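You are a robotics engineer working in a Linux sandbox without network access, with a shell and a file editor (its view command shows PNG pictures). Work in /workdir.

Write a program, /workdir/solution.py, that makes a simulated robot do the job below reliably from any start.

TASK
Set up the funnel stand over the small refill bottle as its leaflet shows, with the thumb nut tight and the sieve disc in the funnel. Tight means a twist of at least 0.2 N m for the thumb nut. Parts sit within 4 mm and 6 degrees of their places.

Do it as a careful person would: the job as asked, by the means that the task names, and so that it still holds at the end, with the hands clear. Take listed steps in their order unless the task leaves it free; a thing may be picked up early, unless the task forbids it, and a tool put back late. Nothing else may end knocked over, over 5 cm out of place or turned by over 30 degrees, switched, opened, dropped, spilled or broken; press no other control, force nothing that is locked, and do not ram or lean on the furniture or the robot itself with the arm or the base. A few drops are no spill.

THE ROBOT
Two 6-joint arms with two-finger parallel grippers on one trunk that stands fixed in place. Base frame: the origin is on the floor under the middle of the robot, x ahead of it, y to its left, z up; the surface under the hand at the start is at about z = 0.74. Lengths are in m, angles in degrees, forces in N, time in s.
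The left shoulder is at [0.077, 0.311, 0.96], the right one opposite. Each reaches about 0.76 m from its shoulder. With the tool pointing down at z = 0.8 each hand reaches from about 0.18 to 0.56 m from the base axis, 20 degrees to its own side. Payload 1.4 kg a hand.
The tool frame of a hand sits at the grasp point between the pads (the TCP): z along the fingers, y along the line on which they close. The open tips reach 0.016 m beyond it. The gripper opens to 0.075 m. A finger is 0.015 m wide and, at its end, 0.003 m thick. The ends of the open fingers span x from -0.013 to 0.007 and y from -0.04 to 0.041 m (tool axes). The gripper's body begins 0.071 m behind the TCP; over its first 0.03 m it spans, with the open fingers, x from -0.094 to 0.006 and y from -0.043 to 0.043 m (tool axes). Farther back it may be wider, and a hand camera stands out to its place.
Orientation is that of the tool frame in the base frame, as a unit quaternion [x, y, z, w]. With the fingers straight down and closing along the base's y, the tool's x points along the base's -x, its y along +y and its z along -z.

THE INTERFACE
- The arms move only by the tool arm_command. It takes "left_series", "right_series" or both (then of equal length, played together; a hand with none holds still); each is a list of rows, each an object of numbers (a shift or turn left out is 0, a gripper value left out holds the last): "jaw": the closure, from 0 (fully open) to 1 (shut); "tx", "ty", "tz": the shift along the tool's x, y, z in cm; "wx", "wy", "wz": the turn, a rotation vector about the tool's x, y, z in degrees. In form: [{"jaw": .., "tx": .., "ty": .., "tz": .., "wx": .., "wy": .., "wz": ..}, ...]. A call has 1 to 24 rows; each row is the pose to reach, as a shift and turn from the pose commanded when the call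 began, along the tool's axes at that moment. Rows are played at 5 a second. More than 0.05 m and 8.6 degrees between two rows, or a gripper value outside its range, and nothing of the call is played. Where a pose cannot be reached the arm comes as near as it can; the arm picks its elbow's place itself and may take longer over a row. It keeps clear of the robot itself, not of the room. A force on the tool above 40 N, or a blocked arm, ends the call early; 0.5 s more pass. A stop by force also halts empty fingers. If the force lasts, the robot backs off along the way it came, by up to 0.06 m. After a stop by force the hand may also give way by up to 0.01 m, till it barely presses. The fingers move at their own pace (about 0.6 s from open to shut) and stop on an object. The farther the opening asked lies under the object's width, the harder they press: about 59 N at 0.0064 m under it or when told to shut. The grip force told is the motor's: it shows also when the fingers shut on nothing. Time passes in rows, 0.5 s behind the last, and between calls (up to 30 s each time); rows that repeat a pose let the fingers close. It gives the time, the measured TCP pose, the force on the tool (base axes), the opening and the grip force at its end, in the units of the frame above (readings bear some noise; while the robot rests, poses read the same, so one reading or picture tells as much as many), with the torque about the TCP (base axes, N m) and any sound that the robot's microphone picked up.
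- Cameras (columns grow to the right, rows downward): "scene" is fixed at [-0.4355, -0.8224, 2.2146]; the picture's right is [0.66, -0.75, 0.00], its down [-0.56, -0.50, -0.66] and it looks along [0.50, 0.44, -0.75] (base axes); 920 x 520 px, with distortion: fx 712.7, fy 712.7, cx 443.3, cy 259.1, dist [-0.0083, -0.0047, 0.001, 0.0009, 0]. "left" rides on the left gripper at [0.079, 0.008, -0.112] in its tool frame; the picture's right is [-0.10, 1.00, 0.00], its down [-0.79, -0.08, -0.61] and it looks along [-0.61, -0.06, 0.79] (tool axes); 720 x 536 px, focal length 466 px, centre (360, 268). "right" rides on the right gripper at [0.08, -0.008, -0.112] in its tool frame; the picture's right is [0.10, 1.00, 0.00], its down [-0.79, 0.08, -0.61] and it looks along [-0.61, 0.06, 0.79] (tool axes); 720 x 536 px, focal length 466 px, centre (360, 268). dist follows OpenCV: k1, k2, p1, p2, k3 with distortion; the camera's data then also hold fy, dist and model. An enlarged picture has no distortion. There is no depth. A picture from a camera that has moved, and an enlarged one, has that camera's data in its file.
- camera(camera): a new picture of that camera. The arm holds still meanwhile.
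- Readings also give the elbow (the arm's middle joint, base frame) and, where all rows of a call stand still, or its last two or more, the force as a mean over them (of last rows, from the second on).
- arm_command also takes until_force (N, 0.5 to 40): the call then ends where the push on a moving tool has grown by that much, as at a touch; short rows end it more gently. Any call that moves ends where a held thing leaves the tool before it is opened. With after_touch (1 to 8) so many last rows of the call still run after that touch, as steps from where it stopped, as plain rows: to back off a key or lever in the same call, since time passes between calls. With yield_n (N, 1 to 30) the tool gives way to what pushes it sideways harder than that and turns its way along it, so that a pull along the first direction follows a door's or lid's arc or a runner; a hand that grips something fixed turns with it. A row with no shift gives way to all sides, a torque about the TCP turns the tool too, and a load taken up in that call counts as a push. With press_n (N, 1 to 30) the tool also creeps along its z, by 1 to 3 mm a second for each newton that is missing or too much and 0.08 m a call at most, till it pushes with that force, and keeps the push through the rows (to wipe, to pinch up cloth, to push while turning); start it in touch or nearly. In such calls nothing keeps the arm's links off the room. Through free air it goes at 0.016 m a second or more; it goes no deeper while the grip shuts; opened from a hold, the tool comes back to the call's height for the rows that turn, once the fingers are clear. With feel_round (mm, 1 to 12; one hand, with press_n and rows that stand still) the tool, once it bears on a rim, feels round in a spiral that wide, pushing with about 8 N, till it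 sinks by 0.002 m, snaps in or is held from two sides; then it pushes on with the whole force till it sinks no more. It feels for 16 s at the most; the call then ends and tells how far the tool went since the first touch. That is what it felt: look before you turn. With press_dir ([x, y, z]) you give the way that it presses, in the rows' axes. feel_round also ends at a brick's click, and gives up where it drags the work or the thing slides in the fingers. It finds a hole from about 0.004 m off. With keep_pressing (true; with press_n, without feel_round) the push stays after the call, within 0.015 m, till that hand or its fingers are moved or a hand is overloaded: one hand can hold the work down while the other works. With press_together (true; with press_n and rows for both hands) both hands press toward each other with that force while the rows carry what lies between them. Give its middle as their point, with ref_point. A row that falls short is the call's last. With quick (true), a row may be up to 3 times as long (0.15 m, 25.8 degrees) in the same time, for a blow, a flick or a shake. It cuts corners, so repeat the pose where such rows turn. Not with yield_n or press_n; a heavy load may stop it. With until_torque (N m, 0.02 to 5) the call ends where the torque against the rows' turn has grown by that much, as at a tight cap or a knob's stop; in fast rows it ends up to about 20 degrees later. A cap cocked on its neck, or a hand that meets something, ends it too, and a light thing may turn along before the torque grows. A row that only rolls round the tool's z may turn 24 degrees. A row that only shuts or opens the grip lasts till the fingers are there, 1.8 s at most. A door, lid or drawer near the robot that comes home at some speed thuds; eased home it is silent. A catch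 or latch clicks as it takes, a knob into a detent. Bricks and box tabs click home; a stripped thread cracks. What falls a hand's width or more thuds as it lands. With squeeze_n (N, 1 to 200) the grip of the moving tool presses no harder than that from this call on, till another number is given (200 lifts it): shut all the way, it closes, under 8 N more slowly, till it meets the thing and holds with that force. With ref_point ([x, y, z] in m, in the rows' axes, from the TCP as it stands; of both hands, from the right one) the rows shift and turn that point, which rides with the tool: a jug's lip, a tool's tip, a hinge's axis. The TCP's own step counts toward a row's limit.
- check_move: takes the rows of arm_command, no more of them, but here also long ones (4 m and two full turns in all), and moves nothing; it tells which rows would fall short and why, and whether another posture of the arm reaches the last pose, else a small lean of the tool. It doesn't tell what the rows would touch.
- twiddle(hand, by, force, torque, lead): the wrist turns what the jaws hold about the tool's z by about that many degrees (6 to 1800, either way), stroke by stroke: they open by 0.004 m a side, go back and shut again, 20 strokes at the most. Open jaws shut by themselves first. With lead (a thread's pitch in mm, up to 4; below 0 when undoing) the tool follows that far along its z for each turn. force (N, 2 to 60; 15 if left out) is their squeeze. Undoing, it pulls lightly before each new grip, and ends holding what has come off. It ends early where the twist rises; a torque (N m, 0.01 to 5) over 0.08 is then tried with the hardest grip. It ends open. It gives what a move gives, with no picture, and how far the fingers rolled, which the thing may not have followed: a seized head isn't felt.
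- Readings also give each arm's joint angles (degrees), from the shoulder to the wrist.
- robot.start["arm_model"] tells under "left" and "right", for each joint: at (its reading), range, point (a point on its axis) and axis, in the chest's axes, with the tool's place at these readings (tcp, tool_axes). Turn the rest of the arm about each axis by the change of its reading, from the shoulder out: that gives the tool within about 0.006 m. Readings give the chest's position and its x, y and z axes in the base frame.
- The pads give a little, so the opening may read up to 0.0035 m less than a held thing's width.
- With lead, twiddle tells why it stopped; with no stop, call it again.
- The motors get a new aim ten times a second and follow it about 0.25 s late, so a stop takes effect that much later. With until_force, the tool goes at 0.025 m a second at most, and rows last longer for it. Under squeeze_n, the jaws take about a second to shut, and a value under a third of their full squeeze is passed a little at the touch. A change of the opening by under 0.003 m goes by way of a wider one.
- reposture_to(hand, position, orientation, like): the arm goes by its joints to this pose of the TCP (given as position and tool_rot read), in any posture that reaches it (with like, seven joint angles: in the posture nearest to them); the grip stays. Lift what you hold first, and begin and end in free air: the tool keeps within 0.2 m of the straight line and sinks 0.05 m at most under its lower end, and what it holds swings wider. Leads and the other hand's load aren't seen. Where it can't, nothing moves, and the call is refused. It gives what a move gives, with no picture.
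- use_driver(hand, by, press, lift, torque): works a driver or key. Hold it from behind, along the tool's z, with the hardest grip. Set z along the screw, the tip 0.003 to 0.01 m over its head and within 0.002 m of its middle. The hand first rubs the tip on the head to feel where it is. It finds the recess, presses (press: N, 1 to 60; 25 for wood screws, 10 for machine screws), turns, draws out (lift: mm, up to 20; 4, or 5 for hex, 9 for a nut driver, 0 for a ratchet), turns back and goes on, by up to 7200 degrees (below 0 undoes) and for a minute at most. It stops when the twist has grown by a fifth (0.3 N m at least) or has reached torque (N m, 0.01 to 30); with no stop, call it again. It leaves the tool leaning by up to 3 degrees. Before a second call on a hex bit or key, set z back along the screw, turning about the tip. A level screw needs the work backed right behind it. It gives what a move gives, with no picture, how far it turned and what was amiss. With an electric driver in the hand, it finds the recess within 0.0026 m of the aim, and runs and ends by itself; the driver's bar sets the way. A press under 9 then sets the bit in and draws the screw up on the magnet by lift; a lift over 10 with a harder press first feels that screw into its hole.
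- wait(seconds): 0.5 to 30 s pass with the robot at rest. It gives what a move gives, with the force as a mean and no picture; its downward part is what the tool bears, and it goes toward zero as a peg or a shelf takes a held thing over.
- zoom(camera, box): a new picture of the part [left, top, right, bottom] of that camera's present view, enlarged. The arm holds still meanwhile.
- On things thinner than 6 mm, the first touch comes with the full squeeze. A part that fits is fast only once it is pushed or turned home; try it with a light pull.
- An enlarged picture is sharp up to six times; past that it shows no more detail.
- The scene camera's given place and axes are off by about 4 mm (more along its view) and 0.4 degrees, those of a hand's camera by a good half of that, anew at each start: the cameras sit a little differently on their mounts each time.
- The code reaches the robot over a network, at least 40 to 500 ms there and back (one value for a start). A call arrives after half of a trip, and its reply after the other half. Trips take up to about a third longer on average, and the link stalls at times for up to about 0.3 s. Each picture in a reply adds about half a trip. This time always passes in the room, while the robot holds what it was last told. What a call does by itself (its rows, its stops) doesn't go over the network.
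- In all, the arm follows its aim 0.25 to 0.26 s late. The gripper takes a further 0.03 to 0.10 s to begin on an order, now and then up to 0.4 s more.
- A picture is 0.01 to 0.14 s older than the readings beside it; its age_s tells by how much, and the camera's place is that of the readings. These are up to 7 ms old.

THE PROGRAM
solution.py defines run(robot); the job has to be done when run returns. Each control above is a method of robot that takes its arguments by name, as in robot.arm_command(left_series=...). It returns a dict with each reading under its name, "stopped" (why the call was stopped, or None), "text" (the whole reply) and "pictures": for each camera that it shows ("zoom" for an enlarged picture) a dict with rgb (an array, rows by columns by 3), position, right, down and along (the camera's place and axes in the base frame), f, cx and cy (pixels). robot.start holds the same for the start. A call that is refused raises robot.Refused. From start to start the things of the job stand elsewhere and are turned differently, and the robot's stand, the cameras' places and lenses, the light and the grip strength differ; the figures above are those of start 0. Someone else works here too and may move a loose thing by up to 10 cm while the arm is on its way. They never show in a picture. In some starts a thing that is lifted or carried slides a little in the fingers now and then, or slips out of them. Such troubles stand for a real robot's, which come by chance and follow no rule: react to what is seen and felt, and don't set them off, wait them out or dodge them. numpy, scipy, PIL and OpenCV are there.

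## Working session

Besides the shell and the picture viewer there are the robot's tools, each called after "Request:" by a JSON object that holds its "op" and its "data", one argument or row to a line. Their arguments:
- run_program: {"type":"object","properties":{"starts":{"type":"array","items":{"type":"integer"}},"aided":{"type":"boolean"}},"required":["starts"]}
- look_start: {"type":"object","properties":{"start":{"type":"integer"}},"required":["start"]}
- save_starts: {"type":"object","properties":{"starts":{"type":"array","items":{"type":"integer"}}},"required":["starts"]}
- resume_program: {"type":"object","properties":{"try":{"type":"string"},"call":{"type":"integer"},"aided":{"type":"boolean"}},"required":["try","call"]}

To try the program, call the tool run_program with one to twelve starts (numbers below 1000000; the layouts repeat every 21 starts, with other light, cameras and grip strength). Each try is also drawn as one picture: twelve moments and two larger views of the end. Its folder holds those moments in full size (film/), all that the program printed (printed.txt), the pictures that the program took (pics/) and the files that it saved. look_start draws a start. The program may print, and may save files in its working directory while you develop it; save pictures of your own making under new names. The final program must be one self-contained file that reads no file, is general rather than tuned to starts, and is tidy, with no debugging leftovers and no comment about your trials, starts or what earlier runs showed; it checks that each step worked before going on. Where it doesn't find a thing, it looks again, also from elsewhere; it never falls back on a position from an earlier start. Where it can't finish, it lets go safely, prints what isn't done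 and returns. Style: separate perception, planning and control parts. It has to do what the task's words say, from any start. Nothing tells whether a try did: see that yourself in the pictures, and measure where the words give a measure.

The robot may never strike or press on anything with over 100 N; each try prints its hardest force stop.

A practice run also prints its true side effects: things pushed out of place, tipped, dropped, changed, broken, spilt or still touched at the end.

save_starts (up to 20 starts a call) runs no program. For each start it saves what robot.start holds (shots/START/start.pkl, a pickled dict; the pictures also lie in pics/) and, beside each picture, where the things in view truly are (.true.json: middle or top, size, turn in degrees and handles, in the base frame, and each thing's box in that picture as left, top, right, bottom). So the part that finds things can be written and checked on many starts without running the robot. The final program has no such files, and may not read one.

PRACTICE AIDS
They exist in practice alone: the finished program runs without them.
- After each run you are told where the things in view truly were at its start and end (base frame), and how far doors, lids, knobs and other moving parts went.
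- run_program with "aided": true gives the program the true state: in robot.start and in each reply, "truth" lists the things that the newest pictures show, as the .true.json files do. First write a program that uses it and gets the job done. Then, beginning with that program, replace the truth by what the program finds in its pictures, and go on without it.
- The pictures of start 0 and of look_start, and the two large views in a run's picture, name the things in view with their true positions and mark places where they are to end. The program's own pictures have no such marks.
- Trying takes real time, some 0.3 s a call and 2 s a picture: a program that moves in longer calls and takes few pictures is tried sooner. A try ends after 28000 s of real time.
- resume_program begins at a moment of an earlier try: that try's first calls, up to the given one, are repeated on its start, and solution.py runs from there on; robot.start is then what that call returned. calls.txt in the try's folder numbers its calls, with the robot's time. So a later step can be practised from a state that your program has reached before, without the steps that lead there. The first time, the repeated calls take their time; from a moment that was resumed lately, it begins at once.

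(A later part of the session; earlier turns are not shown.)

```bash
cd /workdir; cat dev/src/70_*
```

```text
# ======================================================================================
# Control: looking around, taking parts and putting them down
# ======================================================================================

MOST_SKEW = 1.1 * DEG       # of the ring arm, which has play on the post; the ring moves 1.7 mm with each degree
POST_PLAY = 2.5 * DEG       # in its socket; tightening the nut leaves the post at the clockwise end of it
POST_RETURN = 0.7 * DEG     # how far the post comes back from there once it is loaded


class Handling:
    def __init__(self, robot):
        self.rig = Rig(robot.start)
        self.arms = {side: Arm(robot, self.rig, side) for side in SIDES}
        self.place = Workplace(robot, self.rig, self.arms)
        self.unexplored, self.rng = UNEXPLORED, np.random.default_rng(0)

    def space(self, arm, width=None, load=True, but=()):
        partner = self.arms[other(arm.side)]
        obstacles = obstacles_in(self.place, *but) + arm_obstacles(self.rig, partner.side, partner.tool)
        obstacles += self.unexplored
        return Space(self.rig, arm.side, obstacles, arm.width if width is None else width, arm.load if load else None)

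    def take_route(self, arm, tool, width=None):
        space = self.space(arm, max(arm.width, width or 0))
        for wanted in (0.03, 0.015, 0.006):
            route = space.route(arm.tool, tool, wanted)
            if route is not None:
                return arm.travel(route, width)
        raise Blocked(f"there is no free way for the {arm.side} arm")

    def go(self, arm, tool, width=None):
        """Take an arm through free air; the partner makes room if need be."""
        partner = self.arms[other(arm.side)]
        try:
            self.take_route(arm, tool, width)
        except Blocked:
            if partner.load or self.at_rest(partner):
                raise
            self.take_route(partner, self.resting(partner))
            self.take_route(arm, tool, width)

    def resting(self, arm):
        return self.rig.links(arm.side, RESTING_JOINTS[arm.side])[2]

    def at_rest(self, arm):
        return norm(gap(self.resting(arm), arm.tool)[:3]) < 0.03

    def rest(self, *arms):
        for arm in arms or self.arms.values():
            if not self.at_rest(arm):
                self.go(arm, self.resting(arm))

    def looks(self, plan):
        """Views from pairs of hand and tool pose, as far as these can be reached."""
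        for side, tool in plan:
            self.rest(self.arms[other(side)])
            if self.space(self.arms[side]).route(self.arms[side].tool, tool, 0.015) is not None:
                with suppress(Setback):
                    self.go(self.arms[side], tool, 0)
                yield self.place.view(side)

    def looks_at(self, point, count):
        """Views of a point from above, up to count with each free hand, the nearer one first."""
        arms = sorted((arm for arm in self.arms.values() if not arm.load), key=lambda arm: -point[1] * SIDES[arm.side])
        return self.looks((arm.side, tool) for arm in arms for tool in circling_looks(self.space(arm), point, count))

    def survey(self):
        """Look over the table, correct the readings by the base, and find the things in what was seen."""
        self.rig.forget_base()
        self.rest()
        views = [self.place.view("scene")]
        plan = searching_looks([self.space(arm) for arm in self.arms.values()], None, 12, self.rng)
        views += self.looks(sorted(plan[:8], key=lambda look: look[0]))
        if not self.place.sight_base(*views) and not any(map(self.place.sight_base, self.looks(plan[8:]))):
            raise Setback("the stand's base was not found")
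        for side in reversed(SIDES):
            self.rest(self.arms[other(side)])
            plan = circling_looks(self.space(self.arms[side]), self.rig.base[:3, 3] + 0.02 * Z, 7)
            good = 0
            for view in self.looks((side, tool) for tool in plan):
                views.append(view)
                good += self.place.sight_base(view)
                if good == 4:
                    break
            if good < 2:
                raise Setback(f"the {side} camera did not show the base well")
        views = [self.place.corrected(view) for view in views]
        for part in self.place.missing:
            self.place.find(part, views)
        self.rest()
        self.unexplored = []

    def search(self, focus):
        """Look for the missing things from above, from one place after the other."""
        self.rest()
        self.unexplored = UNEXPLORED
        try:
            views = [self.place.view("scene")]
            spaces = [self.space(arm) for arm in self.arms.values() if not arm.load]
            for view in self.looks(searching_looks(spaces, focus, 10, self.rng)):
                views.append(view)
                for part in self.place.missing:
                    if self.place.find(part, views, fallen=bool(part.grips)):
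                        views += self.inspect(part)
                if not self.place.missing:
                    return self.place.audit(views)
        finally:
            self.unexplored = []
        raise Setback("not found: " + ", ".join(part.name for part in self.place.missing))

    def inspect(self, part):
        """Make sure of a thing by a look from nearby, with a free hand. Returns the views that it went by."""
        for view in self.looks_at(carry(self.place.loose[part], part.shape.middle), 2):
            if Outline(part.shape, self.place.loose[part], view, self.place.screens(part)).share > 0.5:
                self.place.examine(part, view)
                return [view]
        return []

    def watch(self, arm, point):
        """Bring a hand's camera to where it sees what the other hand does at a point."""
        space, partner = self.space(arm), self.arms[other(arm.side)]
        for tool in watching_looks(space, arm.tool, point, partner.tool, obstacles_in(self.place))[:5]:
            route = space.route(arm.tool, tool)
            if route is not None:
                return arm.travel(route)

    def side_views(self, arm, point):
        """Enlarged views of a point from the partner hand and the scene camera, as far as they show it."""
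        return list(filter(None, (self.place.zoom(camera, point, 0.15) for camera in (other(arm.side), "scene"))))

    def approach(self, arm, part, transfer):
        """Bring the open hand near a part, looking until two views agree on its pose. Returns that pose."""
        place, frame = self.place, transfer.start
        self.rest(self.arms[other(arm.side)])
        self.go(arm, frame @ transfer.hold @ BACK_OFF, transfer.grip.opening * MM)
        for looks in range(5):
            view = place.view(arm.side)
            place.examine(part, view)
            if not looks:
                place.review(view, frame[:3, 3], part)
            if part not in place.loose or not part.near(place.loose[part], transfer.start, 20, 12):
                break
            before, frame = frame, part.nearest(place.loose[part], transfer.start)
            if looks and part.near(frame, before, 3, 3):
                return frame
            tools = frame @ transfer.hold @ pose(np.outer([0, 0.02, 0.04], -Z))
            if np.isinf(self.space(arm, but=[part]).strain(tools)).any():
                raise Setback(f"there is no room to grip the {part.name}")
            arm.line(tools[-1], 0.01)
        raise Setback(f"the {part.name} is not where it was")

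    def grasp(self, part, transfer):
        """Go to a part, see where it is now and grip it. Returns the arm."""
        arm, grip = self.arms[transfer.side], transfer.grip
        frame = self.approach(arm, part, transfer)
        tool = frame @ transfer.hold
        try:
            for back in (0.02, 0):
                arm.line(tool @ pose(-back * Z), 0.01)
            arm.settle(tool)
            arm.grip(0, part.squeeze)
            if not grip.fits(arm.width):
                raise Setback(f"the fingers did not close well on the {part.name}")
        except Setback:
            self.let_go(arm, grip)
            raise
        arm.take(part, grip, replace(self.place.whereabouts(part), frame=frame))
        del self.place.loose[part]
        return arm

    def lift(self, arm):
        """Raise the part in a hand until it is seen to be well clear of where it was."""
        load, start = arm.load, arm.tool
        for _ in range(3):
            missing = load.origin.hover - height_over(arm, load.origin.frame) * MM
            if missing < 0.008:
                break
            arm.line(shifted(arm.tool, missing * Z))
            view = self.place.check_load(arm)
            if load.origin.seat.receiver is HOLDER and self.place.carries_holder(arm, start, view):
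                arm.follow(straight(arm.tool, start, 0.006))
                self.place.loose[load.part] = load.origin.frame
                self.let_go(arm, load.grip)
                raise Setback(f"the holder came up with the {load.part.name}")

    def move(self, part, transfer):
        """Take a part and leave it in the transfer's berth. A nut that is on its stud is only turned."""
        arm, stud = self.grasp(part, transfer), self.place.berth(STAND_SEATS[NUT])
        if part is NUT and NUT.near(arm.held, stud.frame, THREAD_START + 4, 10):
            self.leave(arm, replace(stud, frame=NUT.nearest(stud.frame, arm.held)))
        else:
            self.lift(arm)
            self.put(arm, [transfer.berth])

    def let_go(self, arm, grip):
        """Take the strain off the hand, open it and draw it back."""
        arm.load = None
        arm.follow([arm.tool])
        arm.grip(grip.opening * MM)
        arm.line(plan_retreat(self.space(arm), arm.tool))

    def set_down(self, arm):
        """For a part that has no berth to go to: lower it until it touches, and let go."""
        height = carry(arm.held, part_balls(arm.load.part)[:, :3])[:, 2].min() - TABLE
        grip = arm.load.grip
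        arm.follow(straight(arm.tool, shifted(arm.tool, -height * Z), 0.01), until_force=10)
        self.let_go(arm, grip)

    def hover(self, arm, berths):
        """Bring the held part over the easiest of the berths and measure where it is in relation to that."""
        place, part = self.place, arm.load.part
        for _ in range(4):
            space = Space(self.rig, arm.side, obstacles_in(place), arm.load.grip.opening * MM)
            berth = plan_putting(space, arm.tool, arm.load, place.current(berths))
            if berth is None:
                raise Setback(f"the {part.name} cannot be put there as it is held")
            berths, receiver, above = [berth], berth.seat.receiver, shifted(berth.frame, berth.hover * Z)
            if not receiver:
                self.rest(self.arms[other(arm.side)])
            self.go(arm, above @ inv(arm.load.frame))
            arm.settle(above @ inv(arm.load.frame), 3 * MM, 2)
            point = shifted(above, -berth.seat.spare / 3 * MM * Z)[:3, 3]
            if receiver:
                self.watch(self.arms[other(arm.side)], point)
            witnesses = self.side_views(arm, point)
            view = place.check_load(arm, witnesses)
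            if receiver:
                frame, doubt = place.gauge(part, arm.held, receiver, [view, *witnesses])
                if np.isinf(doubt):
                    place.find_receiver(receiver, [view, place.view(other(arm.side)), place.view("scene")])
                    continue
                arm.load.frame = inv(arm.tool) @ frame
            if part.near(arm.held, above, 12, 6):
                return berth
        raise Setback(f"the {part.name} could not be lined up with its place")

    def insert(self, arm, berth):
        """Lower the held part into a berth. Returns whether it went home."""
        part, entry = arm.load.part, berth.seat.entry
        if part is POST and entry:
            mouth = shifted(berth.frame, entry * MM * Z)
            enter_by_corner(arm, mouth, easiest_corner(self.space(arm, load=False), mouth, arm.load))
        else:
            narrows = berth.seat.narrows
            heights = np.r_[np.arange(entry + 5, narrows + 20, -15), narrows + np.array([14, 10, 7, 4, 2])]
            descend(arm, berth.frame, heights)
        if berth.seat.stroke:
            return sink(arm, berth.frame, 8, 3)
        return sink(arm, berth.frame, 0, np.clip(entry / 2, 2.2, 4) if entry else 8)

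    def put(self, arm, berths):
        """Leave the held part in one of the berths."""
        for _ in range(3):
            berth = self.hover(arm, berths)
            if self.insert(arm, berth):
                return self.leave(arm, berth)
            arm.follow([arm.tool])
            arm.line(shifted(berth.frame, berth.hover * Z) @ inv(arm.load.frame), 0.01)
        raise Setback(f"the {arm.load.part.name} would not go into its place")

    def leave(self, arm, berth):
        """Let go of a part that is in its berth, the nut after screwing it down, and see that it is there."""
        part, grip, tight = arm.load.part, arm.load.grip, True
        try:
            if berth.seat.stroke:
                self.rest(self.arms[other(arm.side)])
                ends = stroke_ends(self.space(arm, 0.04, False), berth.frame, arm.load)
                tight = Screwing(arm, self.place, berth.frame, *ends).drive()
        finally:
            self.place.loose[part] = berth.frame
            self.let_go(arm, grip)
        view = self.place.view(arm.side)
        if berth.seat is STAND_SEATS[part]:
            self.confirm(arm, part, berth, view, tight)
        else:
            self.place.examine(part, view)

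    def confirm(self, arm, part, berth, view, tight):
        """Count a part as mounted if the cameras show it in its place on the stand, if need be from above."""
        point = berth.frame[:3, 3] + 0.01 * Z
        if berth.seat.stroke:
            self.watch(self.arms[other(arm.side)], point)
        views = self.side_views(arm, point)
        for view in itertools.chain([view], self.looks_at(point, 1)):
            views.insert(0, view)
            frame, doubt = self.place.gauge(part, berth.settled, berth.seat.receiver, views, belief(3, 3))
            if np.isfinite(doubt):
                break
        del self.place.loose[part]
        if np.isinf(doubt):
            raise Setback(f"the {part.name} does not show in its place")
        if not tight or not part.near(frame, berth.settled, *berth.seat.limits):
            self.place.loose[part] = frame
            raise Setback(f"the {part.name} does not sit right")
        self.place.mounted.append(part)

    def ring_pose(self):
        """The mounted ring arm's pose in relation to the base, by a look from above."""
        home = self.place.things[RING_ARM]
        for view in self.looks_at(carry(home, [0.06, 0, -0.06]), 3):
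            frame, doubt = self.place.gauge(RING_ARM, home, BASE, [view], belief(3, [2, 2, 5]))
            if np.isfinite(doubt) and Outline(RING_ARM.shape, frame, view, self.place.screens(RING_ARM)).share > 0.6:
                return frame
        raise Setback("the ring arm does not show well from above")

    def align_ring(self):
        """Returns whether the ring is over the bottle. If not, its arm is turned back, and the nut is due again."""
        place, home, frame = self.place, self.place.things[RING_ARM], self.ring_pose()
        skew = gap(frame, home)[5] + POST_RETURN
        if abs(skew) < MOST_SKEW:
            return True
        transfer = plan_transfer(self.rig, RING_ARM, Berth(frame), [Berth(home)], [], obstacles_in(place, RING_ARM), 0)
        if transfer is None:
            raise Setback("there is no way to turn the ring arm straight")
        place.unmount(RING_ARM, frame)
        try:
            arm = self.grasp(RING_ARM, transfer)
            place.unmount(NUT)
            try:
                twist(arm, home[:3, 3], POST_PLAY - skew if skew < 0 else -skew)
            finally:
                place.loose[RING_ARM] = home
                self.let_go(arm, transfer.grip)
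        finally:
            place.loose.pop(RING_ARM, None)
            place.mounted.append(RING_ARM)
        return False

    def check_stand(self):
        """Look the stand over from two sides. Returns the parts that show neither in their places nor elsewhere."""
        views = list(self.looks_at(carry(self.rig.base, [0, 0, 0.12]), 1))
        self.rest()
        return self.place.audit([*views, self.place.view("scene")])
```

```bash
cd /workdir; cat dev/src/20_*; cat dev/src/40_*
```

```text
# ======================================================================================
# The kit (sizes in mm, each part's frame at the middle of its foot)
# ======================================================================================

@dataclass(frozen=True)
class Grip:
    """A place where the pads can take a part."""
    point: tuple            # between the pads, in the part's frame
    width: float
    opening: float
    depth: float = 11       # how far that point lies beyond the TCP
    yaws: tuple = (0,)      # directions across the closing line, degrees
    cost: float = 0

    def fits(self, opening):
        """Whether shut fingers that read this opening, in metres, hold it."""
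        return -5 < opening / MM - self.width < 2


@dataclass(eq=False)
class Part:
    name: str
    shape: Shape
    bulk: list              # rounded prisms: x, bottom, top, half length, half width, corner radius
    colour: tuple           # ranges of red to green, blue to green and brightness: logarithms, the table is 0
    shade: tuple = None     # likewise, for sides that mirror their surroundings
    patch: Shape = None     # what has that colour, if not all of it
    order: int = 1          # it looks alike after a turn by 360 / order degrees; 0 if it is round
    rests: tuple = ((0, 0),)    # ways to lie on the table: tilt about y in degrees, height of its frame
    layovers: tuple = ((0, 0),)     # ways to put it down there
    grips: tuple = ()
    squeeze: float = 200
    reversible: bool = False    # it looks much the same end over end

    @property
    def girth(self):
        return max(half_x for _, _, _, half_x, _, _ in self.bulk) * MM

    def twins(self, count=24):
        count = self.order or count
        return spin(np.arange(count) * 2 * np.pi / count)

    def nearest(self, frame, like):
        """The pose that looks like frame and is turned most as like is."""
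        between = frame[:3, :3].T @ like[:3, :3]
        angle = np.arctan2(between[1, 0] - between[0, 1], between[0, 0] + between[1, 1])
        if self.order:
            angle = np.round(angle * self.order / 2 / np.pi) * 2 * np.pi / self.order
        return frame @ spin(angle)

    def near(self, frame, like, distance_mm, angle_deg):
        change = gap(self.nearest(frame, like), like)
        return norm(change[:3]) < distance_mm * MM and norm(change[3:]) < angle_deg * DEG

    def lying(self, rest, step):
        """Its distinct poses in one way of resting, in turns of step, with its coloured middle over the origin."""
        tilt, height = rest
        frame = pose([0, 0, TABLE + height * MM], turn(tilt * DEG * Y))
        frame[:2, 3] -= carry(frame, (self.patch or self.shape).middle)[:2]
        period = 2 * np.pi if tilt % 180 else 2 * np.pi / self.order if self.order else step
        return spin(np.arange(0, period - step / 2, step)) @ frame


def drum(radius, bottom, top, x=0):
    return x, bottom, top, radius, radius, radius


def brick(half_x, half_y, bottom, top, x=0):
    return x, bottom, top, half_x, half_y, 0


BLUE = (-0.6, -0.09), (0.18, 0.7), (-2.5, -0.3)
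PALE = (-0.12, -0.005), (0.045, 0.22), (-0.9, 0.5)

BASE = Part(
    "base",
    Shape(block(95, 55, 1.5, 18, rounding=3, foot=-0.3),
          turned([(33.2, 17, 0, 0), (33.2, 18, 0, 0.3), (33.2, 22, 0, 1), (29.8, 22, 0, 1), (29.8, 18, 0, 0.3),
                  (29.8, 17, 0, 0)], 35),
          squared([(13.2, 13.2, 17, 0, 0), (13.2, 13.2, 18, 0, 0.3), (13.2, 13.2, 68, 0.3, 1), (8.3, 8.3, 68, 0, 1),
                   (8.3, 8.3, 18, 0, 0), (0, 0, 18, 0, 0)], -60, 0.3)),
    [brick(95, 55, 0, 18), drum(33.2, 18, 22, 35), brick(13.2, 13.2, 18, 68, -60)], BLUE)

PLAN_VIEW = block(34.5, 60, -1, 0.2, 50, y=-102)
LEAFLET = Part(
    "leaflet", Shape(block(150.5, 210.5, -2, 0, 154.5, foot=0), PLAN_VIEW),
    [brick(153, 212, -60, 0, 153)], BLUE, patch=Shape(PLAN_VIEW), rests=((-61.3, 0),))

HOLDER = Part(
    "holder",
    Shape(block(85, 40, 0, 14, rounding=2, foot=-0.3),
          squared([(17, 17, 13, 0, 0), (17, 17, 14, 0, 0.5), (17, 17, 40, 0.5, 1), (9.3, 9.3, 40, 0, 0.5),
                   (9.3, 9.3, 14, 0, 0), (0, 0, 14, 0, 0)], 50, 0.5),
          turned([(30, 13, 0, 0), (30, 14, 0, 1), (30, 80, 0.5, 1), (25, 80, 0.5, 1), (25, 15, 0, 0),
                  (0, 15, 0, 0)], -40)),
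    [brick(85, 40, 0, 14), brick(17, 17, 14, 40, 50), drum(32, 14, 84, -40)],     # the shut fingers must miss the tube
    ((0.09, 0.32), (-0.36, -0.06), (-2.5, -0.3)),
    patch=Shape(block(47, 40, 7, 14, 38), block(38, 5, 7, 14, -47, y=35), block(38, 5, 7, 14, -47, y=-35)))

CUP = Part(
    "drip cup",
    Shape(turned([(0, 0, 0, 0), (29, 0, 1, -0.4), (29, 18, 0.4, 1), (25.8, 18, 0.4, 1), (25.8, 3, 0, 0.5),
                  (0, 3, 0, 0)])),
    [drum(29, 0, 18)], PALE,
    order=0, rests=((0, 0), (180, 18), (90, 29)), layovers=((0, 0), (90, 29)),
    grips=(Grip((0, 0, 14.5), 58, 75), Grip((0, 0, 5), 58, 75, cost=1)), squeeze=40, reversible=True)

BOTTLE = Part(
    "bottle",
    Shape(turned([(0, 0, 0, 0), (25, 0, 3, -0.4), (25, 28.8, 0, 1.5), (25, 35.3, 0, 1.5), (25, 63.4, 0, 1.5),
                  (25, 69.9, 0, 1.5), (25, 85.2, 0, 0), (12.4, 106, 0, 0), (12.4, 125, 0.3, 0.6), (11.2, 125, 0, 0),
                  (11.2, 100, 0, 0), (0, 100, 0, 0)])),
    [drum(25, 0, 90), drum(20, 90, 102), drum(12.5, 102, 125)], ((-0.7, -0.1), (-0.5, 0.04), (-2, -0.3)),
    patch=Shape(*(turned([(25, z, 0, 0), (25, z + 6.5, 0, 0)]) for z in (28.8, 63.4))),
    order=0, rests=((0, 0), (90, 25)), layovers=((0, 0), (90, 25)),
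    grips=(Grip((0, 0, 72), 50, 75, 4), Grip((0, 0, 116), 25, 55, 8, cost=0.6)), squeeze=40)

POST = Part(
    "post",
    Shape(block(8, 8, 0, 162, rounding=0.4), block(4.9, 4.9, 161, 173.5, rounding=1),
          turned([(3, 172, 0, 0), (3, 190, 1.5, 0), (0, 190, 0, 0)], sides=16)),
    [brick(8, 8, 0, 162), brick(5, 5, 162, 190)], PALE, ((-0.1, 0.09), (-0.07, 0.16), (-1, -0.04)),
    order=4, rests=((90, 8),), layovers=((90, 8),), reversible=True,
    grips=(Grip((0, 0, 120), 16, 46, 4), Grip((0, 0, 145), 16, 46, 4, cost=0.3), Grip((0, 0, 120), 16, 46, 13, cost=1),
           Grip((0, 0, 85), 16, 36, 11, cost=1.2), Grip((0, 0, 45), 16, 36, 11, cost=2)))

RING_ARM = Part(
    "ring arm",
    Shape(squared([(5.5, 5.5, 1, 0, 0), (5.5, 5.5, 0, 0, 0.5), (13, 13, 0, 0.5, -0.5), (13, 13, 12, 0.5, 1),
                   (5.5, 5.5, 12, 0, 1), (5.5, 5.5, 1, 0, 0)], rounding=0.5),
          block(27, 7.8, 0, 12, 37, 0.5, -0.5),
          turned([(25.4, 1, 0, 0), (25.4, 0, 0, -0.7), (34, 0, 0.5, -0.5), (34, 12, 0.5, 1), (25.4, 12, 0.5, 1),
                  (25.4, 1, 0, 0)], 95)),
    [brick(13, 13, 0, 12), brick(27, 7.8, 0, 12, 37), drum(34, 0, 12, 95)], ((-0.12, 0.08), (-0.05, 0.24), (-3, -0.6)),
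    grips=(Grip((44, 0, 10), 15.6, 40, yaws=(0, 180)), Grip((33, 0, 11), 15.6, 40, yaws=(0, 180), cost=0.4),
           Grip((95, 0, 11), 68, 75, yaws=(0, 25, 50, 130, 155, 180, 205, 230, 310, 335), cost=1)))

NUT = Part(
    "thumb nut",
    Shape(turned([(3.25, 1, 0, 0), (3.25, 0, 0, 1), (8, 0, 0, 1), (8, 4, 0, 1), (13.3, 4, 0, 0.7), (13.3, 14, 0, 1),
                  (3.25, 14, 0, 1), (3.25, 1, 0, 0)], sides=24)),
    [drum(13.3, 0, 14)], ((-0.06, 0.33), (-1.6, -0.38), (-2.5, 0.3)),
    order=0, rests=((0, 0), (180, 14), (90, 13.3)), layovers=((0, 0), (90, 13.3)),
    grips=(Grip((0, 0, 12), 26.6, 48), Grip((0, 0, 6), 26.6, 48, 13, cost=1)), reversible=True)

FUNNEL = Part(
    "funnel",
    Shape(turned([(0, 0, 0, 0), (4.9, 0, 0.5, -0.5), (6.4, 30, 0, 0), (24, 62.5, 0, 0), (29, 62.5, 0.5, -1),
                  (29, 79, 0.4, 1), (26.3, 79, 0.4, 1), (26.3, 64.5, 0, 0.3), (21.4, 64.5, 0, 0.6), (21.4, 62.5, 0, 0),
                  (3, 32, 0, 0), (0, 32, 0, 0)])),
    [drum(6.4, 0, 33), drum(13, 33, 44), drum(21, 44, 58), drum(29, 58, 79)], ((0.34, 1.5), (-2, -0.08), (-2.5, 0)),
    order=0, rests=((0, 0), (180, 79), (69, 4.6)), layovers=((69, 4.6), (90, 29), (103, 46)),
    grips=(Grip((0, 0, 73), 58, 75), Grip((0, 0, 77), 58, 75, cost=0.15), Grip((0, 0, 67), 58, 75, cost=1)),
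    squeeze=40)

SIEVE = Part(
    "sieve disc",
    Shape(turned([(0, 0, 0, 0), (25, 0, 0.8, -0.4), (25, 3.8, 0.8, 1), (22.1, 3.8, 0, 1), (6, 3.8, 0, 0.3),
                  (6, 30, 2, 0), (0, 30, 0, 0)])),
    [drum(25, 0, 4), drum(6, 4, 30)], PALE,
    order=0, rests=((0, 0), (126, 22.5)), layovers=((0, 0), (60, 22.5), (126, 22.5)),
    grips=(Grip((0, 0, 24), 12, 36), Grip((0, 0, 2), 50, 75, 7, cost=1)), squeeze=40)


@dataclass(frozen=True)
class Seat:
    """A part's place in or on another one."""
    receiver: Part
    x: float                # in the frame of the base or the holder
    z: float
    entry: float            # how far over its place the part comes into the receiver
    narrows: float          # from what height on it may touch
    limits: tuple = (5, 4)  # a part that is seen farther off than this (mm, degrees) is not home
    stroke: float = 0       # how many degrees it is turned there, either way
    spare: float = 20       # the gap that is kept over the receiver; a long part may slide down in the fingers
    sag: float = 0          # how many degrees it droops there until it is clamped


# The leaflet's steps, in their order.
STAND_SEATS = {
    CUP: Seat(BASE, 35, 18, 4, 4, (3, 2.5)),
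    BOTTLE: Seat(CUP, 35, 21, 15, 15, spare=30),
    POST: Seat(BASE, -60, 18, 50, 50, spare=42),
    RING_ARM: Seat(POST, -60, 180, 28, 28, (8.5, 7), sag=4.5),
    NUT: Seat(POST, -60, 192, 16, 16, (7, 5), 40),
    FUNNEL: Seat(RING_ARM, 34.2, 129.5, 62.5, 16.5),    # these two make up for the post's lean, within their play
    SIEVE: Seat(FUNNEL, 33.6, 194, 14.5, 14.5, (7, 6)),
}
HOLDER_SEATS = {POST: Seat(HOLDER, 50, 14, 26, 26), FUNNEL: Seat(HOLDER, -40, 17.5, 62.5, 12)}
THINGS = (BASE, LEAFLET, HOLDER, POST, BOTTLE, FUNNEL, RING_ARM, NUT, CUP, SIEVE)


@dataclass(eq=False)
class Berth:
    """A pose in which a part may be left: on a seat, or else on the table."""
    frame: np.ndarray
    seat: Seat = Seat(None, 0, 0, 0, 0)

    @property
    def hover(self):
        """The height from which the part is lowered, and to which it is lifted out."""
        return max(self.seat.entry + self.seat.spare, 30) * MM

    @property
    def settled(self):
        """The pose that the part takes when it is let go."""
        return self.frame @ pose(rotation=turn(self.seat.sag * DEG * Y))


# ======================================================================================
# The robot's build
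# ======================================================================================

SIDES = {"left": 1, "right": -1}
OPEN = 0.075
UPPER_ARM, FOREARM, WRIST_LINK, ELBOW_KINK = 0.264, 0.2522, 0.074, 13.76 * DEG
WRIST = np.array([-0.044, 0, -0.1663])
LOWEST_JOINTS = np.array([-145, -88, 20, -88, -88, -118]) * DEG
HIGHEST_JOINTS = np.array([145, 118, 175, 88, 88, 118]) * DEG
STEADY_ELBOW = 48 * DEG     # a straighter arm holds its height badly
STIFFNESS = np.array([80, 80, 80, 10, 10, 10])      # N m per radian
FRICTION = np.array([0.12, 0.36, 0.28, 0.26, 0.16, 0.15]) * DEG     # how far a moving joint trails its aim
PLATFORM = 130, 440, 790, 860, 30   # under the shoulders: half length, half width, bottom, top, x
PLATFORM_SHAPE = Shape(block(*PLATFORM))


def other(side):
    return "right" if side == "left" else "left"


def shoulder(side):
    return np.array([0.06, 0.3 * SIDES[side], 0.96])


def joints_for(side, tool):
    """Joint angles for one or many tool poses; out of reach, the arm is stretched toward them."""
    wrist = carry(tool, WRIST) - shoulder(side)
    swing = np.arctan2(wrist[..., 1], wrist[..., 0])
    out, across, _ = np.moveaxis(turn(np.multiply.outer(swing, Z)), -1, 0)
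    tool_x, tool_z = tool[..., :3, 0], tool[..., :3, 2]
    aside = np.clip(dot(tool_z, across), -1, 1)
    link = unit(tool_z - aside[..., None] * across)
    inward = np.cross(across, link)
    roll = np.arctan2(dot(np.cross(inward, tool_x), tool_z), dot(inward, tool_x))
    end = wrist - WRIST_LINK * link
    reach, rise = dot(end, out) - 0.02, end[..., 2]
    cosine = (reach ** 2 + rise ** 2 - UPPER_ARM ** 2 - FOREARM ** 2) / (2 * UPPER_ARM * FOREARM)
    bend = np.arccos(np.clip(cosine, -1, 1))
    lift = np.arctan2(reach, rise) - np.arctan2(FOREARM * np.sin(bend), UPPER_ARM + FOREARM * np.cos(bend))
    pitch = np.arctan2(dot(link, out), link[..., 2]) % (2 * np.pi) - lift - bend - ELBOW_KINK
    return np.stack([swing, lift, bend + ELBOW_KINK, pitch, np.arcsin(aside), roll], -1)


def chain(side, joints):
    """A point on each joint's axis, the axes and the tool's pose, for one or many postures."""
    _, lift, elbow, pitch, aside, roll = np.moveaxis(joints[..., None], -2, 0)
    out, across, up = np.moveaxis(turn(np.multiply.outer(joints[..., 0], Z)), -1, 0)
    upper, fore, link = (np.sin(angle) * out + np.cos(angle) * up
                         for angle in (lift, lift + elbow - ELBOW_KINK, lift + elbow + pitch))
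    steps = [0 * out, 0.02 * out, UPPER_ARM * upper, FOREARM * fore, WRIST_LINK * link, 0 * out]
    points = shoulder(side) + np.cumsum(np.stack(steps, -2), -2)
    hinge = np.cross(link, across)
    tool_z = np.cos(aside) * link + np.sin(aside) * across
    tool_x = -np.cos(roll) * hinge - np.sin(roll) * np.cross(tool_z, hinge)
    rotation = np.stack([tool_x, np.cross(tool_z, tool_x), tool_z], -1)
    axes = np.stack([up, across, across, across, hinge, tool_z], -2)
    return points, axes, pose(points[..., 5, :] - rotation @ WRIST, rotation)


def weight_torques(points, axes, tool):
    """About what the arm's own weight puts on each joint."""
    centres = (points[..., 1:5, :] + points[..., 2:, :]) / 2
    centres = np.concatenate([centres, carry(tool, [[-0.04, 0, -0.09]])], -2)
    borne = np.triu(np.ones((6, 5)), -1) * [1, 1, 0.4, 0.35, 0.6] * 9.81
    return dot(axes, np.cross(Z, borne @ centres - borne.sum(1)[:, None] * points))


def joint_margin(joints):
    return np.minimum(joints - LOWEST_JOINTS, HIGHEST_JOINTS - joints).min(-1)


def finger_edges(width):
    edge = np.array([[8.7, 18, -44.2], [8.5, 6.2, -15.6], [6.5, 2.6, 14], [6.5, 0, 14], [-5.1, 0, 14],
                     [-21.8, 0, -7.2], [-38.3, 0, -34.2]]) + Y * width / MM / 2
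    return Lines(edge, edge * [1, -1, 1])


def limb_shape(start, end):
    """A link of the arm, and its pose."""
    top = norm(end - start) / MM + 35
    profile = [(0, -35, 0, 0), (42, -35, 0, 0), (42, top, 0, 0), (0, top, 0, 0)]
    return Shape(turned(profile, sides=6)), along(start, end)


def hand_shape(width):
    """The hand, a little too large, for telling what it hides."""
    surfaces = [block(52, 75, -105, -61, -44), block(34, 34, -205, -105, -44)]
    for sign in (1, -1):
        rings = np.array([[[8, -1, z], [8, thick, z], [back, thick, z], [back, -1, z]] if thick else [[0, 0, z]] * 4
                          for thick, z, back in ((0, -66, 0), (25, -66, -62), (25, -55, -54), (8, -15, -29),
                                                 (3, 15, -7), (0, 15, 0))]) * MM + Y * width / 2
        surfaces.append((rings[:, ::sign] * [1, sign, 1], [(0, 0)] * 6, (0, 0)))
    return Shape(*surfaces)


# ======================================================================================
# Perception: what stands where
# ======================================================================================

ROUGHLY = belief(30, 6)
SWINGS = 0, 10, -10, 20, -20, 32, -32       # degrees by which a held part may have turned about the pads


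class Workplace:
    """What is known about the things, and the looks that keep it up to date. It moves nothing."""

    def __init__(self, robot, rig, arms):
        self.robot, self.rig, self.arms = robot, rig, arms
        self.cameras = {name: View(name, picture) for name, picture in robot.start["pictures"].items()}
        self.loose, self.mounted, self.table_colours = {}, [], {}

    @property
    def things(self):
        """The pose of each thing that is known to be on the table or on the stand."""
        base = {} if self.rig.base is None else {BASE: self.rig.base}
        return {**base, **self.loose, **{part: self.berth(STAND_SEATS[part]).frame for part in self.mounted}}

    @property
    def missing(self):
        known = [*self.things, *(arm.load.part for arm in self.arms.values() if arm.load)]
        return [part for part in THINGS if part not in known]

    def berth(self, seat):
        root = self.loose[HOLDER] if seat.receiver is HOLDER else self.rig.base
        return Berth(root @ pose([seat.x * MM, 0, seat.z * MM]), seat)

    def berths(self, part, seats=(STAND_SEATS, HOLDER_SEATS)):
        """The part's seats, as far as what is to receive it is there."""
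        ready = [BASE, *self.mounted] + [HOLDER] * (HOLDER in self.loose)
        return [self.berth(places[part]) for places in seats if part in places and places[part].receiver in ready]

    def current(self, berths):
        """These berths as things stand now, for the base or the holder may have been moved."""
        return [self.berth(berth.seat) if berth.seat.receiver else berth for berth in berths
                if berth.seat.receiver in (None, *self.things)]

    def unmount(self, part, frame=None):
        """Count a part as loose again, by default just where it is."""
        self.loose[part] = self.things[part] if frame is None else frame
        self.mounted.remove(part)

    def whereabouts(self, part):
        """The berth that a loose part is in."""
        frame = self.loose[part]
        for berth in self.berths(part):
            offset = frame[:3, 3] - berth.frame[:3, 3]
            if norm(offset[:2]) < 0.02 and offset[2] > -0.01:
                return Berth(frame, replace(berth.seat, entry=max(0, berth.seat.entry - offset[2] / MM), stroke=0))
        return Berth(frame)

    def others(self, *but):
        return {part: frame for part, frame in self.things.items() if part not in but}

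    def screens(self, *but):
        return [(part.shape, frame) for part, frame in self.others(*but).items()]

    def corrected(self, view):
        """Give a view the best known poses of its camera and of the hands."""
        view.frame = self.rig.true_camera(view.camera, view.told)
        view.screens = [(PLATFORM_SHAPE, pose([0.01, 0, 0]))]
        for side, reading, width in view.hands:
            joints = self.rig.links(side, joints_for(side, reading))[0]
            view.screens += [(hand_shape(width), self.rig.true_tool(side, reading))]
            view.screens += [limb_shape(joints[i], joints[i + 1]) for i in (1, 2, 3)]
        return view

    def picture(self, camera, picture):
        view = View(camera, picture)
        view.hands = [(arm.side, arm.reading, arm.width) for arm in self.arms.values()]
        colour = table_colour(self.corrected(view), self.screens())
        view.table_colour = self.table_colours[camera] = self.table_colours.get(camera) if colour is None else colour
        return view

    def view(self, camera):
        return self.picture(camera, self.robot.camera(camera=camera)["pictures"][camera])

    def zoom(self, camera, point, size):
        """An enlarged view of about size metres around a point; None if that is out of the picture."""
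        whole = self.cameras[camera]
        whole.frame = (self.arms[camera].tool @ self.rig.lens(camera) if camera in SIDES
                       else self.rig.true_camera(camera, whole.told))
        middle = whole.pixels(point)
        if (middle < 0).any() or (middle > whole.size).any():
            return None
        half = whole.size * np.clip(size * whole.scale(point) / whole.size[1], 1 / 6, 1) / 2
        middle = np.clip(middle, half, whole.size - half)
        box = np.r_[middle - half, middle + half].astype(int).tolist()
        return self.picture(camera, self.robot.zoom(camera=camera, box=box)["pictures"]["zoom"])

    def sight_base(self, *views):
        """Correct the readings by views of the base, the clearest first. Returns how many of them show it well."""
        rig, fits, before = self.rig, {}, len(self.rig.sightings)
        for view in views:
            frame = locate(BASE, [self.corrected(view)], {}, [] if rig.base is None else [rig.base], ROUGHLY)
            if frame is not None:
                fits[view] = fit(BASE.shape, frame, view, belief(10, 2))
        for view, found in sorted(fits.items(), key=lambda item: -item[1].evidence):
            agrees = rig.base is None or BASE.near(found.frame, rig.base, 90, 15)
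            if agrees and found.score > 0.57 and found.share > 0.6:
                rig.use_base(view, found)
        return len(rig.sightings) - before

    def find(self, part, views, fallen=False, within=np.inf):
        """Look for a thing in views, at most so far from where it was. Returns whether they show it."""
        before = [self.loose[part]] if part in self.loose else []
        guesses = [berth.frame for berth in self.berths(part)] + before
        frame = locate(part, views, self.others(part), guesses, fallen=fallen)
        if frame is None or any(norm(gap(frame, old)[:2]) > within for old in before):
            return False
        self.loose[part] = frame
        return True

    def find_receiver(self, part, views):
        """Look anew for the holder or the base, when a part that is to receive another is not where it was."""
        if part is HOLDER:
            if not self.find(HOLDER, views):
                del self.loose[HOLDER]
            return
        frame = locate(BASE, views, self.loose, [self.rig.base], ROUGHLY)
        if frame is not None and not BASE.near(frame, self.rig.base, 6, 2):
            self.rig.base = nearest_rest(BASE, frame)

    def audit(self, views):
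        """Unmount the parts that the views show to be out of their places. Returns those that they show nowhere."""
        unseen = []
        for part in list(self.mounted):
            home, screens = self.things[part], self.screens(part)
            fits = [fit(part.shape, home, view, belief(3, 2), screens, 0.008) for view in views]
            scores = [found.score for found in fits if found.share > 0.3]
            if scores and max(scores) < 0.48:
                frame = locate(part, views, self.others(part), [home], fallen=True)
                if frame is None:
                    unseen.append(part)
                elif not part.near(frame, home, 12, 12):
                    self.unmount(part, frame)
        return unseen

    def review(self, view, point, but):
        """Bring up to date what lies around a point, since anything may have been moved."""
        for part, frame in list(self.loose.items()):
            if part not in (LEAFLET, but) and norm(frame[:2, 3] - point[:2]) < 0.25:
                screens = self.screens(part)
                found = fit(part.shape, frame, view, ON_TABLE, screens, 0.012)
                if found.score > 0.6 and found.share > 0.25 and has_colour(part, found.frame, view, screens):
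                    continue
                if not self.find(part, [view], within=0.14) and found.share > 0.7 and found.score < 0.4:
                    del self.loose[part]

    def measure(self, part, view):
        """Improve a loose part's pose by a close view. Returns whether the view shows it about there."""
        screens = self.screens(part)
        fits = [fit(part.shape, self.loose[part], view, prior, screens, 0.01) for prior in (ON_TABLE, ANYHOW)]
        found = fits[int(fits[1].score > fits[0].score + 0.06)]
        if part.reversible:
            found = rightly_ended(part, found, view, screens)
        if found.share < 0.2 or found.score < (0.52 if has_colour(part, found.frame, view, screens) else 0.67):
            return False
        sightings = [(found.frame, trust(part, view, found))]
        supports = [(berth.frame, belief([3, 3, 2], [1.5, 1.5, 5])) for berth in self.berths(part)]
        supports += [(nearest_rest(part, found.frame), belief([20, 20, 2], [0.7, 0.7, 20])), (found.frame, ANYHOW)]
        support = next(pair for pair in supports if discord(part, *pair, sightings) < 30)
        self.loose[part] = fused(part, *support, sightings)[0]
        return True

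    def examine(self, part, view):
        """Measure a loose part wherever a close view shows it; if it does not, the part is forgotten."""
        if part in self.loose and self.measure(part, view):
            return
        if part in HOLDER_SEATS:
            self.find(HOLDER, [view])
        if not (self.find(part, [view]) and self.measure(part, view)):
            self.loose.pop(part, None)

    def check_load(self, arm, witnesses=()):
        """Measure with a hand's own camera how its part sits in the fingers, where it may have slid or swung.

        Witnesses are views from the side. They choose between poses that look alike from the hand.
        """
        view, part, axes, screens = self.view(arm.side), arm.load.part, arm.tool[:3, :3], self.screens()
        pads = carry(arm.tool, arm.load.grip.depth * MM * Z)

        def best_of(guesses):
            best, most = None, -np.inf
            for guess in guesses:
                own = fit(part.shape, guess, view, belief([5, 1, 5], [1.5, 5, 1.5], axes), screens, 0.015)
                fits = [own, *(fit(part.shape, own.frame, side, belief(4, 1), screens, 0.01) for side in witnesses)]
                evidence, length = np.sum([(found.evidence, found.length) for found in fits], 0)
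                if evidence > most + 0.06 * length:
                    best, most = (guess, own), evidence
            return best

        play = carry(arm.held, part.shape.faces.reshape(-1, 3))[:, 2].max() - pads[2]
        guess, found = best_of(shifted(arm.held, -slip * Z) for slip in np.arange(0, max(play, MM), 0.012))
        if found.score < (0.68 if witnesses else 0.45):
            guess, found = best_of(pivoted(guess, pads, axes[:, 1] * swing * DEG) for swing in SWINGS)
        if found.score > 0.52:
            sightings = [(found.frame, trust(part, view, found))]
            arm.load.frame = inv(arm.tool) @ fused(part, guess, belief([3, 0.7, 3], [1, 2.5, 1], axes), sightings)[0]
        return view

    def carries_holder(self, arm, start, view):
        """Whether a view shows that the holder has come along with a hand since that had the pose start."""
        frame = arm.tool @ inv(start) @ self.loose[HOLDER]
        found = fit(HOLDER.shape, frame, view, belief(4, 2), [(arm.load.part.shape, arm.held)], 0.01)
        return found.score > 0.62 and found.evidence > 15

    def gauge(self, part, expected, receiver, views, prior=belief(4, 2)):
        """Where a part is in relation to the one that receives it, and the largest uncertainty of its place.

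        Both are fitted in the same views, so that the cameras' errors cancel.
        """
        home, sightings = self.things[receiver], []
        for view in views:
            reach = 0.016 if view.camera == "scene" else 0.008
            anchor = fit(receiver.shape, home, view, belief(4, 0.5),
                         self.screens(receiver, part) + [(part.shape, expected)], reach)
            drift = receiver.nearest(anchor.frame, home) @ inv(home)
            screens = [(shape, drift @ frame) for shape, frame in self.screens(part)]
            found = fit(part.shape, drift @ expected, view, prior, screens, 0.008)
            if min(anchor.score, found.score) > 0.48 and min(anchor.share, found.share) > 0.1:
                anchored = seen_at(trust(receiver, view, anchor), home[:3, 3] - expected[:3, 3]) + belief(4, 0.5)
                sightings.append((inv(drift) @ found.frame, loosened(trust(part, view, found), anchored)))
        sightings = agreeing(part, expected, prior, sightings)
        frame, information = fused(part, expected, prior, sightings)
        return frame, np.sqrt(np.linalg.eigvalsh(inv(information)[:3, :3]).max()) if sightings else np.inf
```

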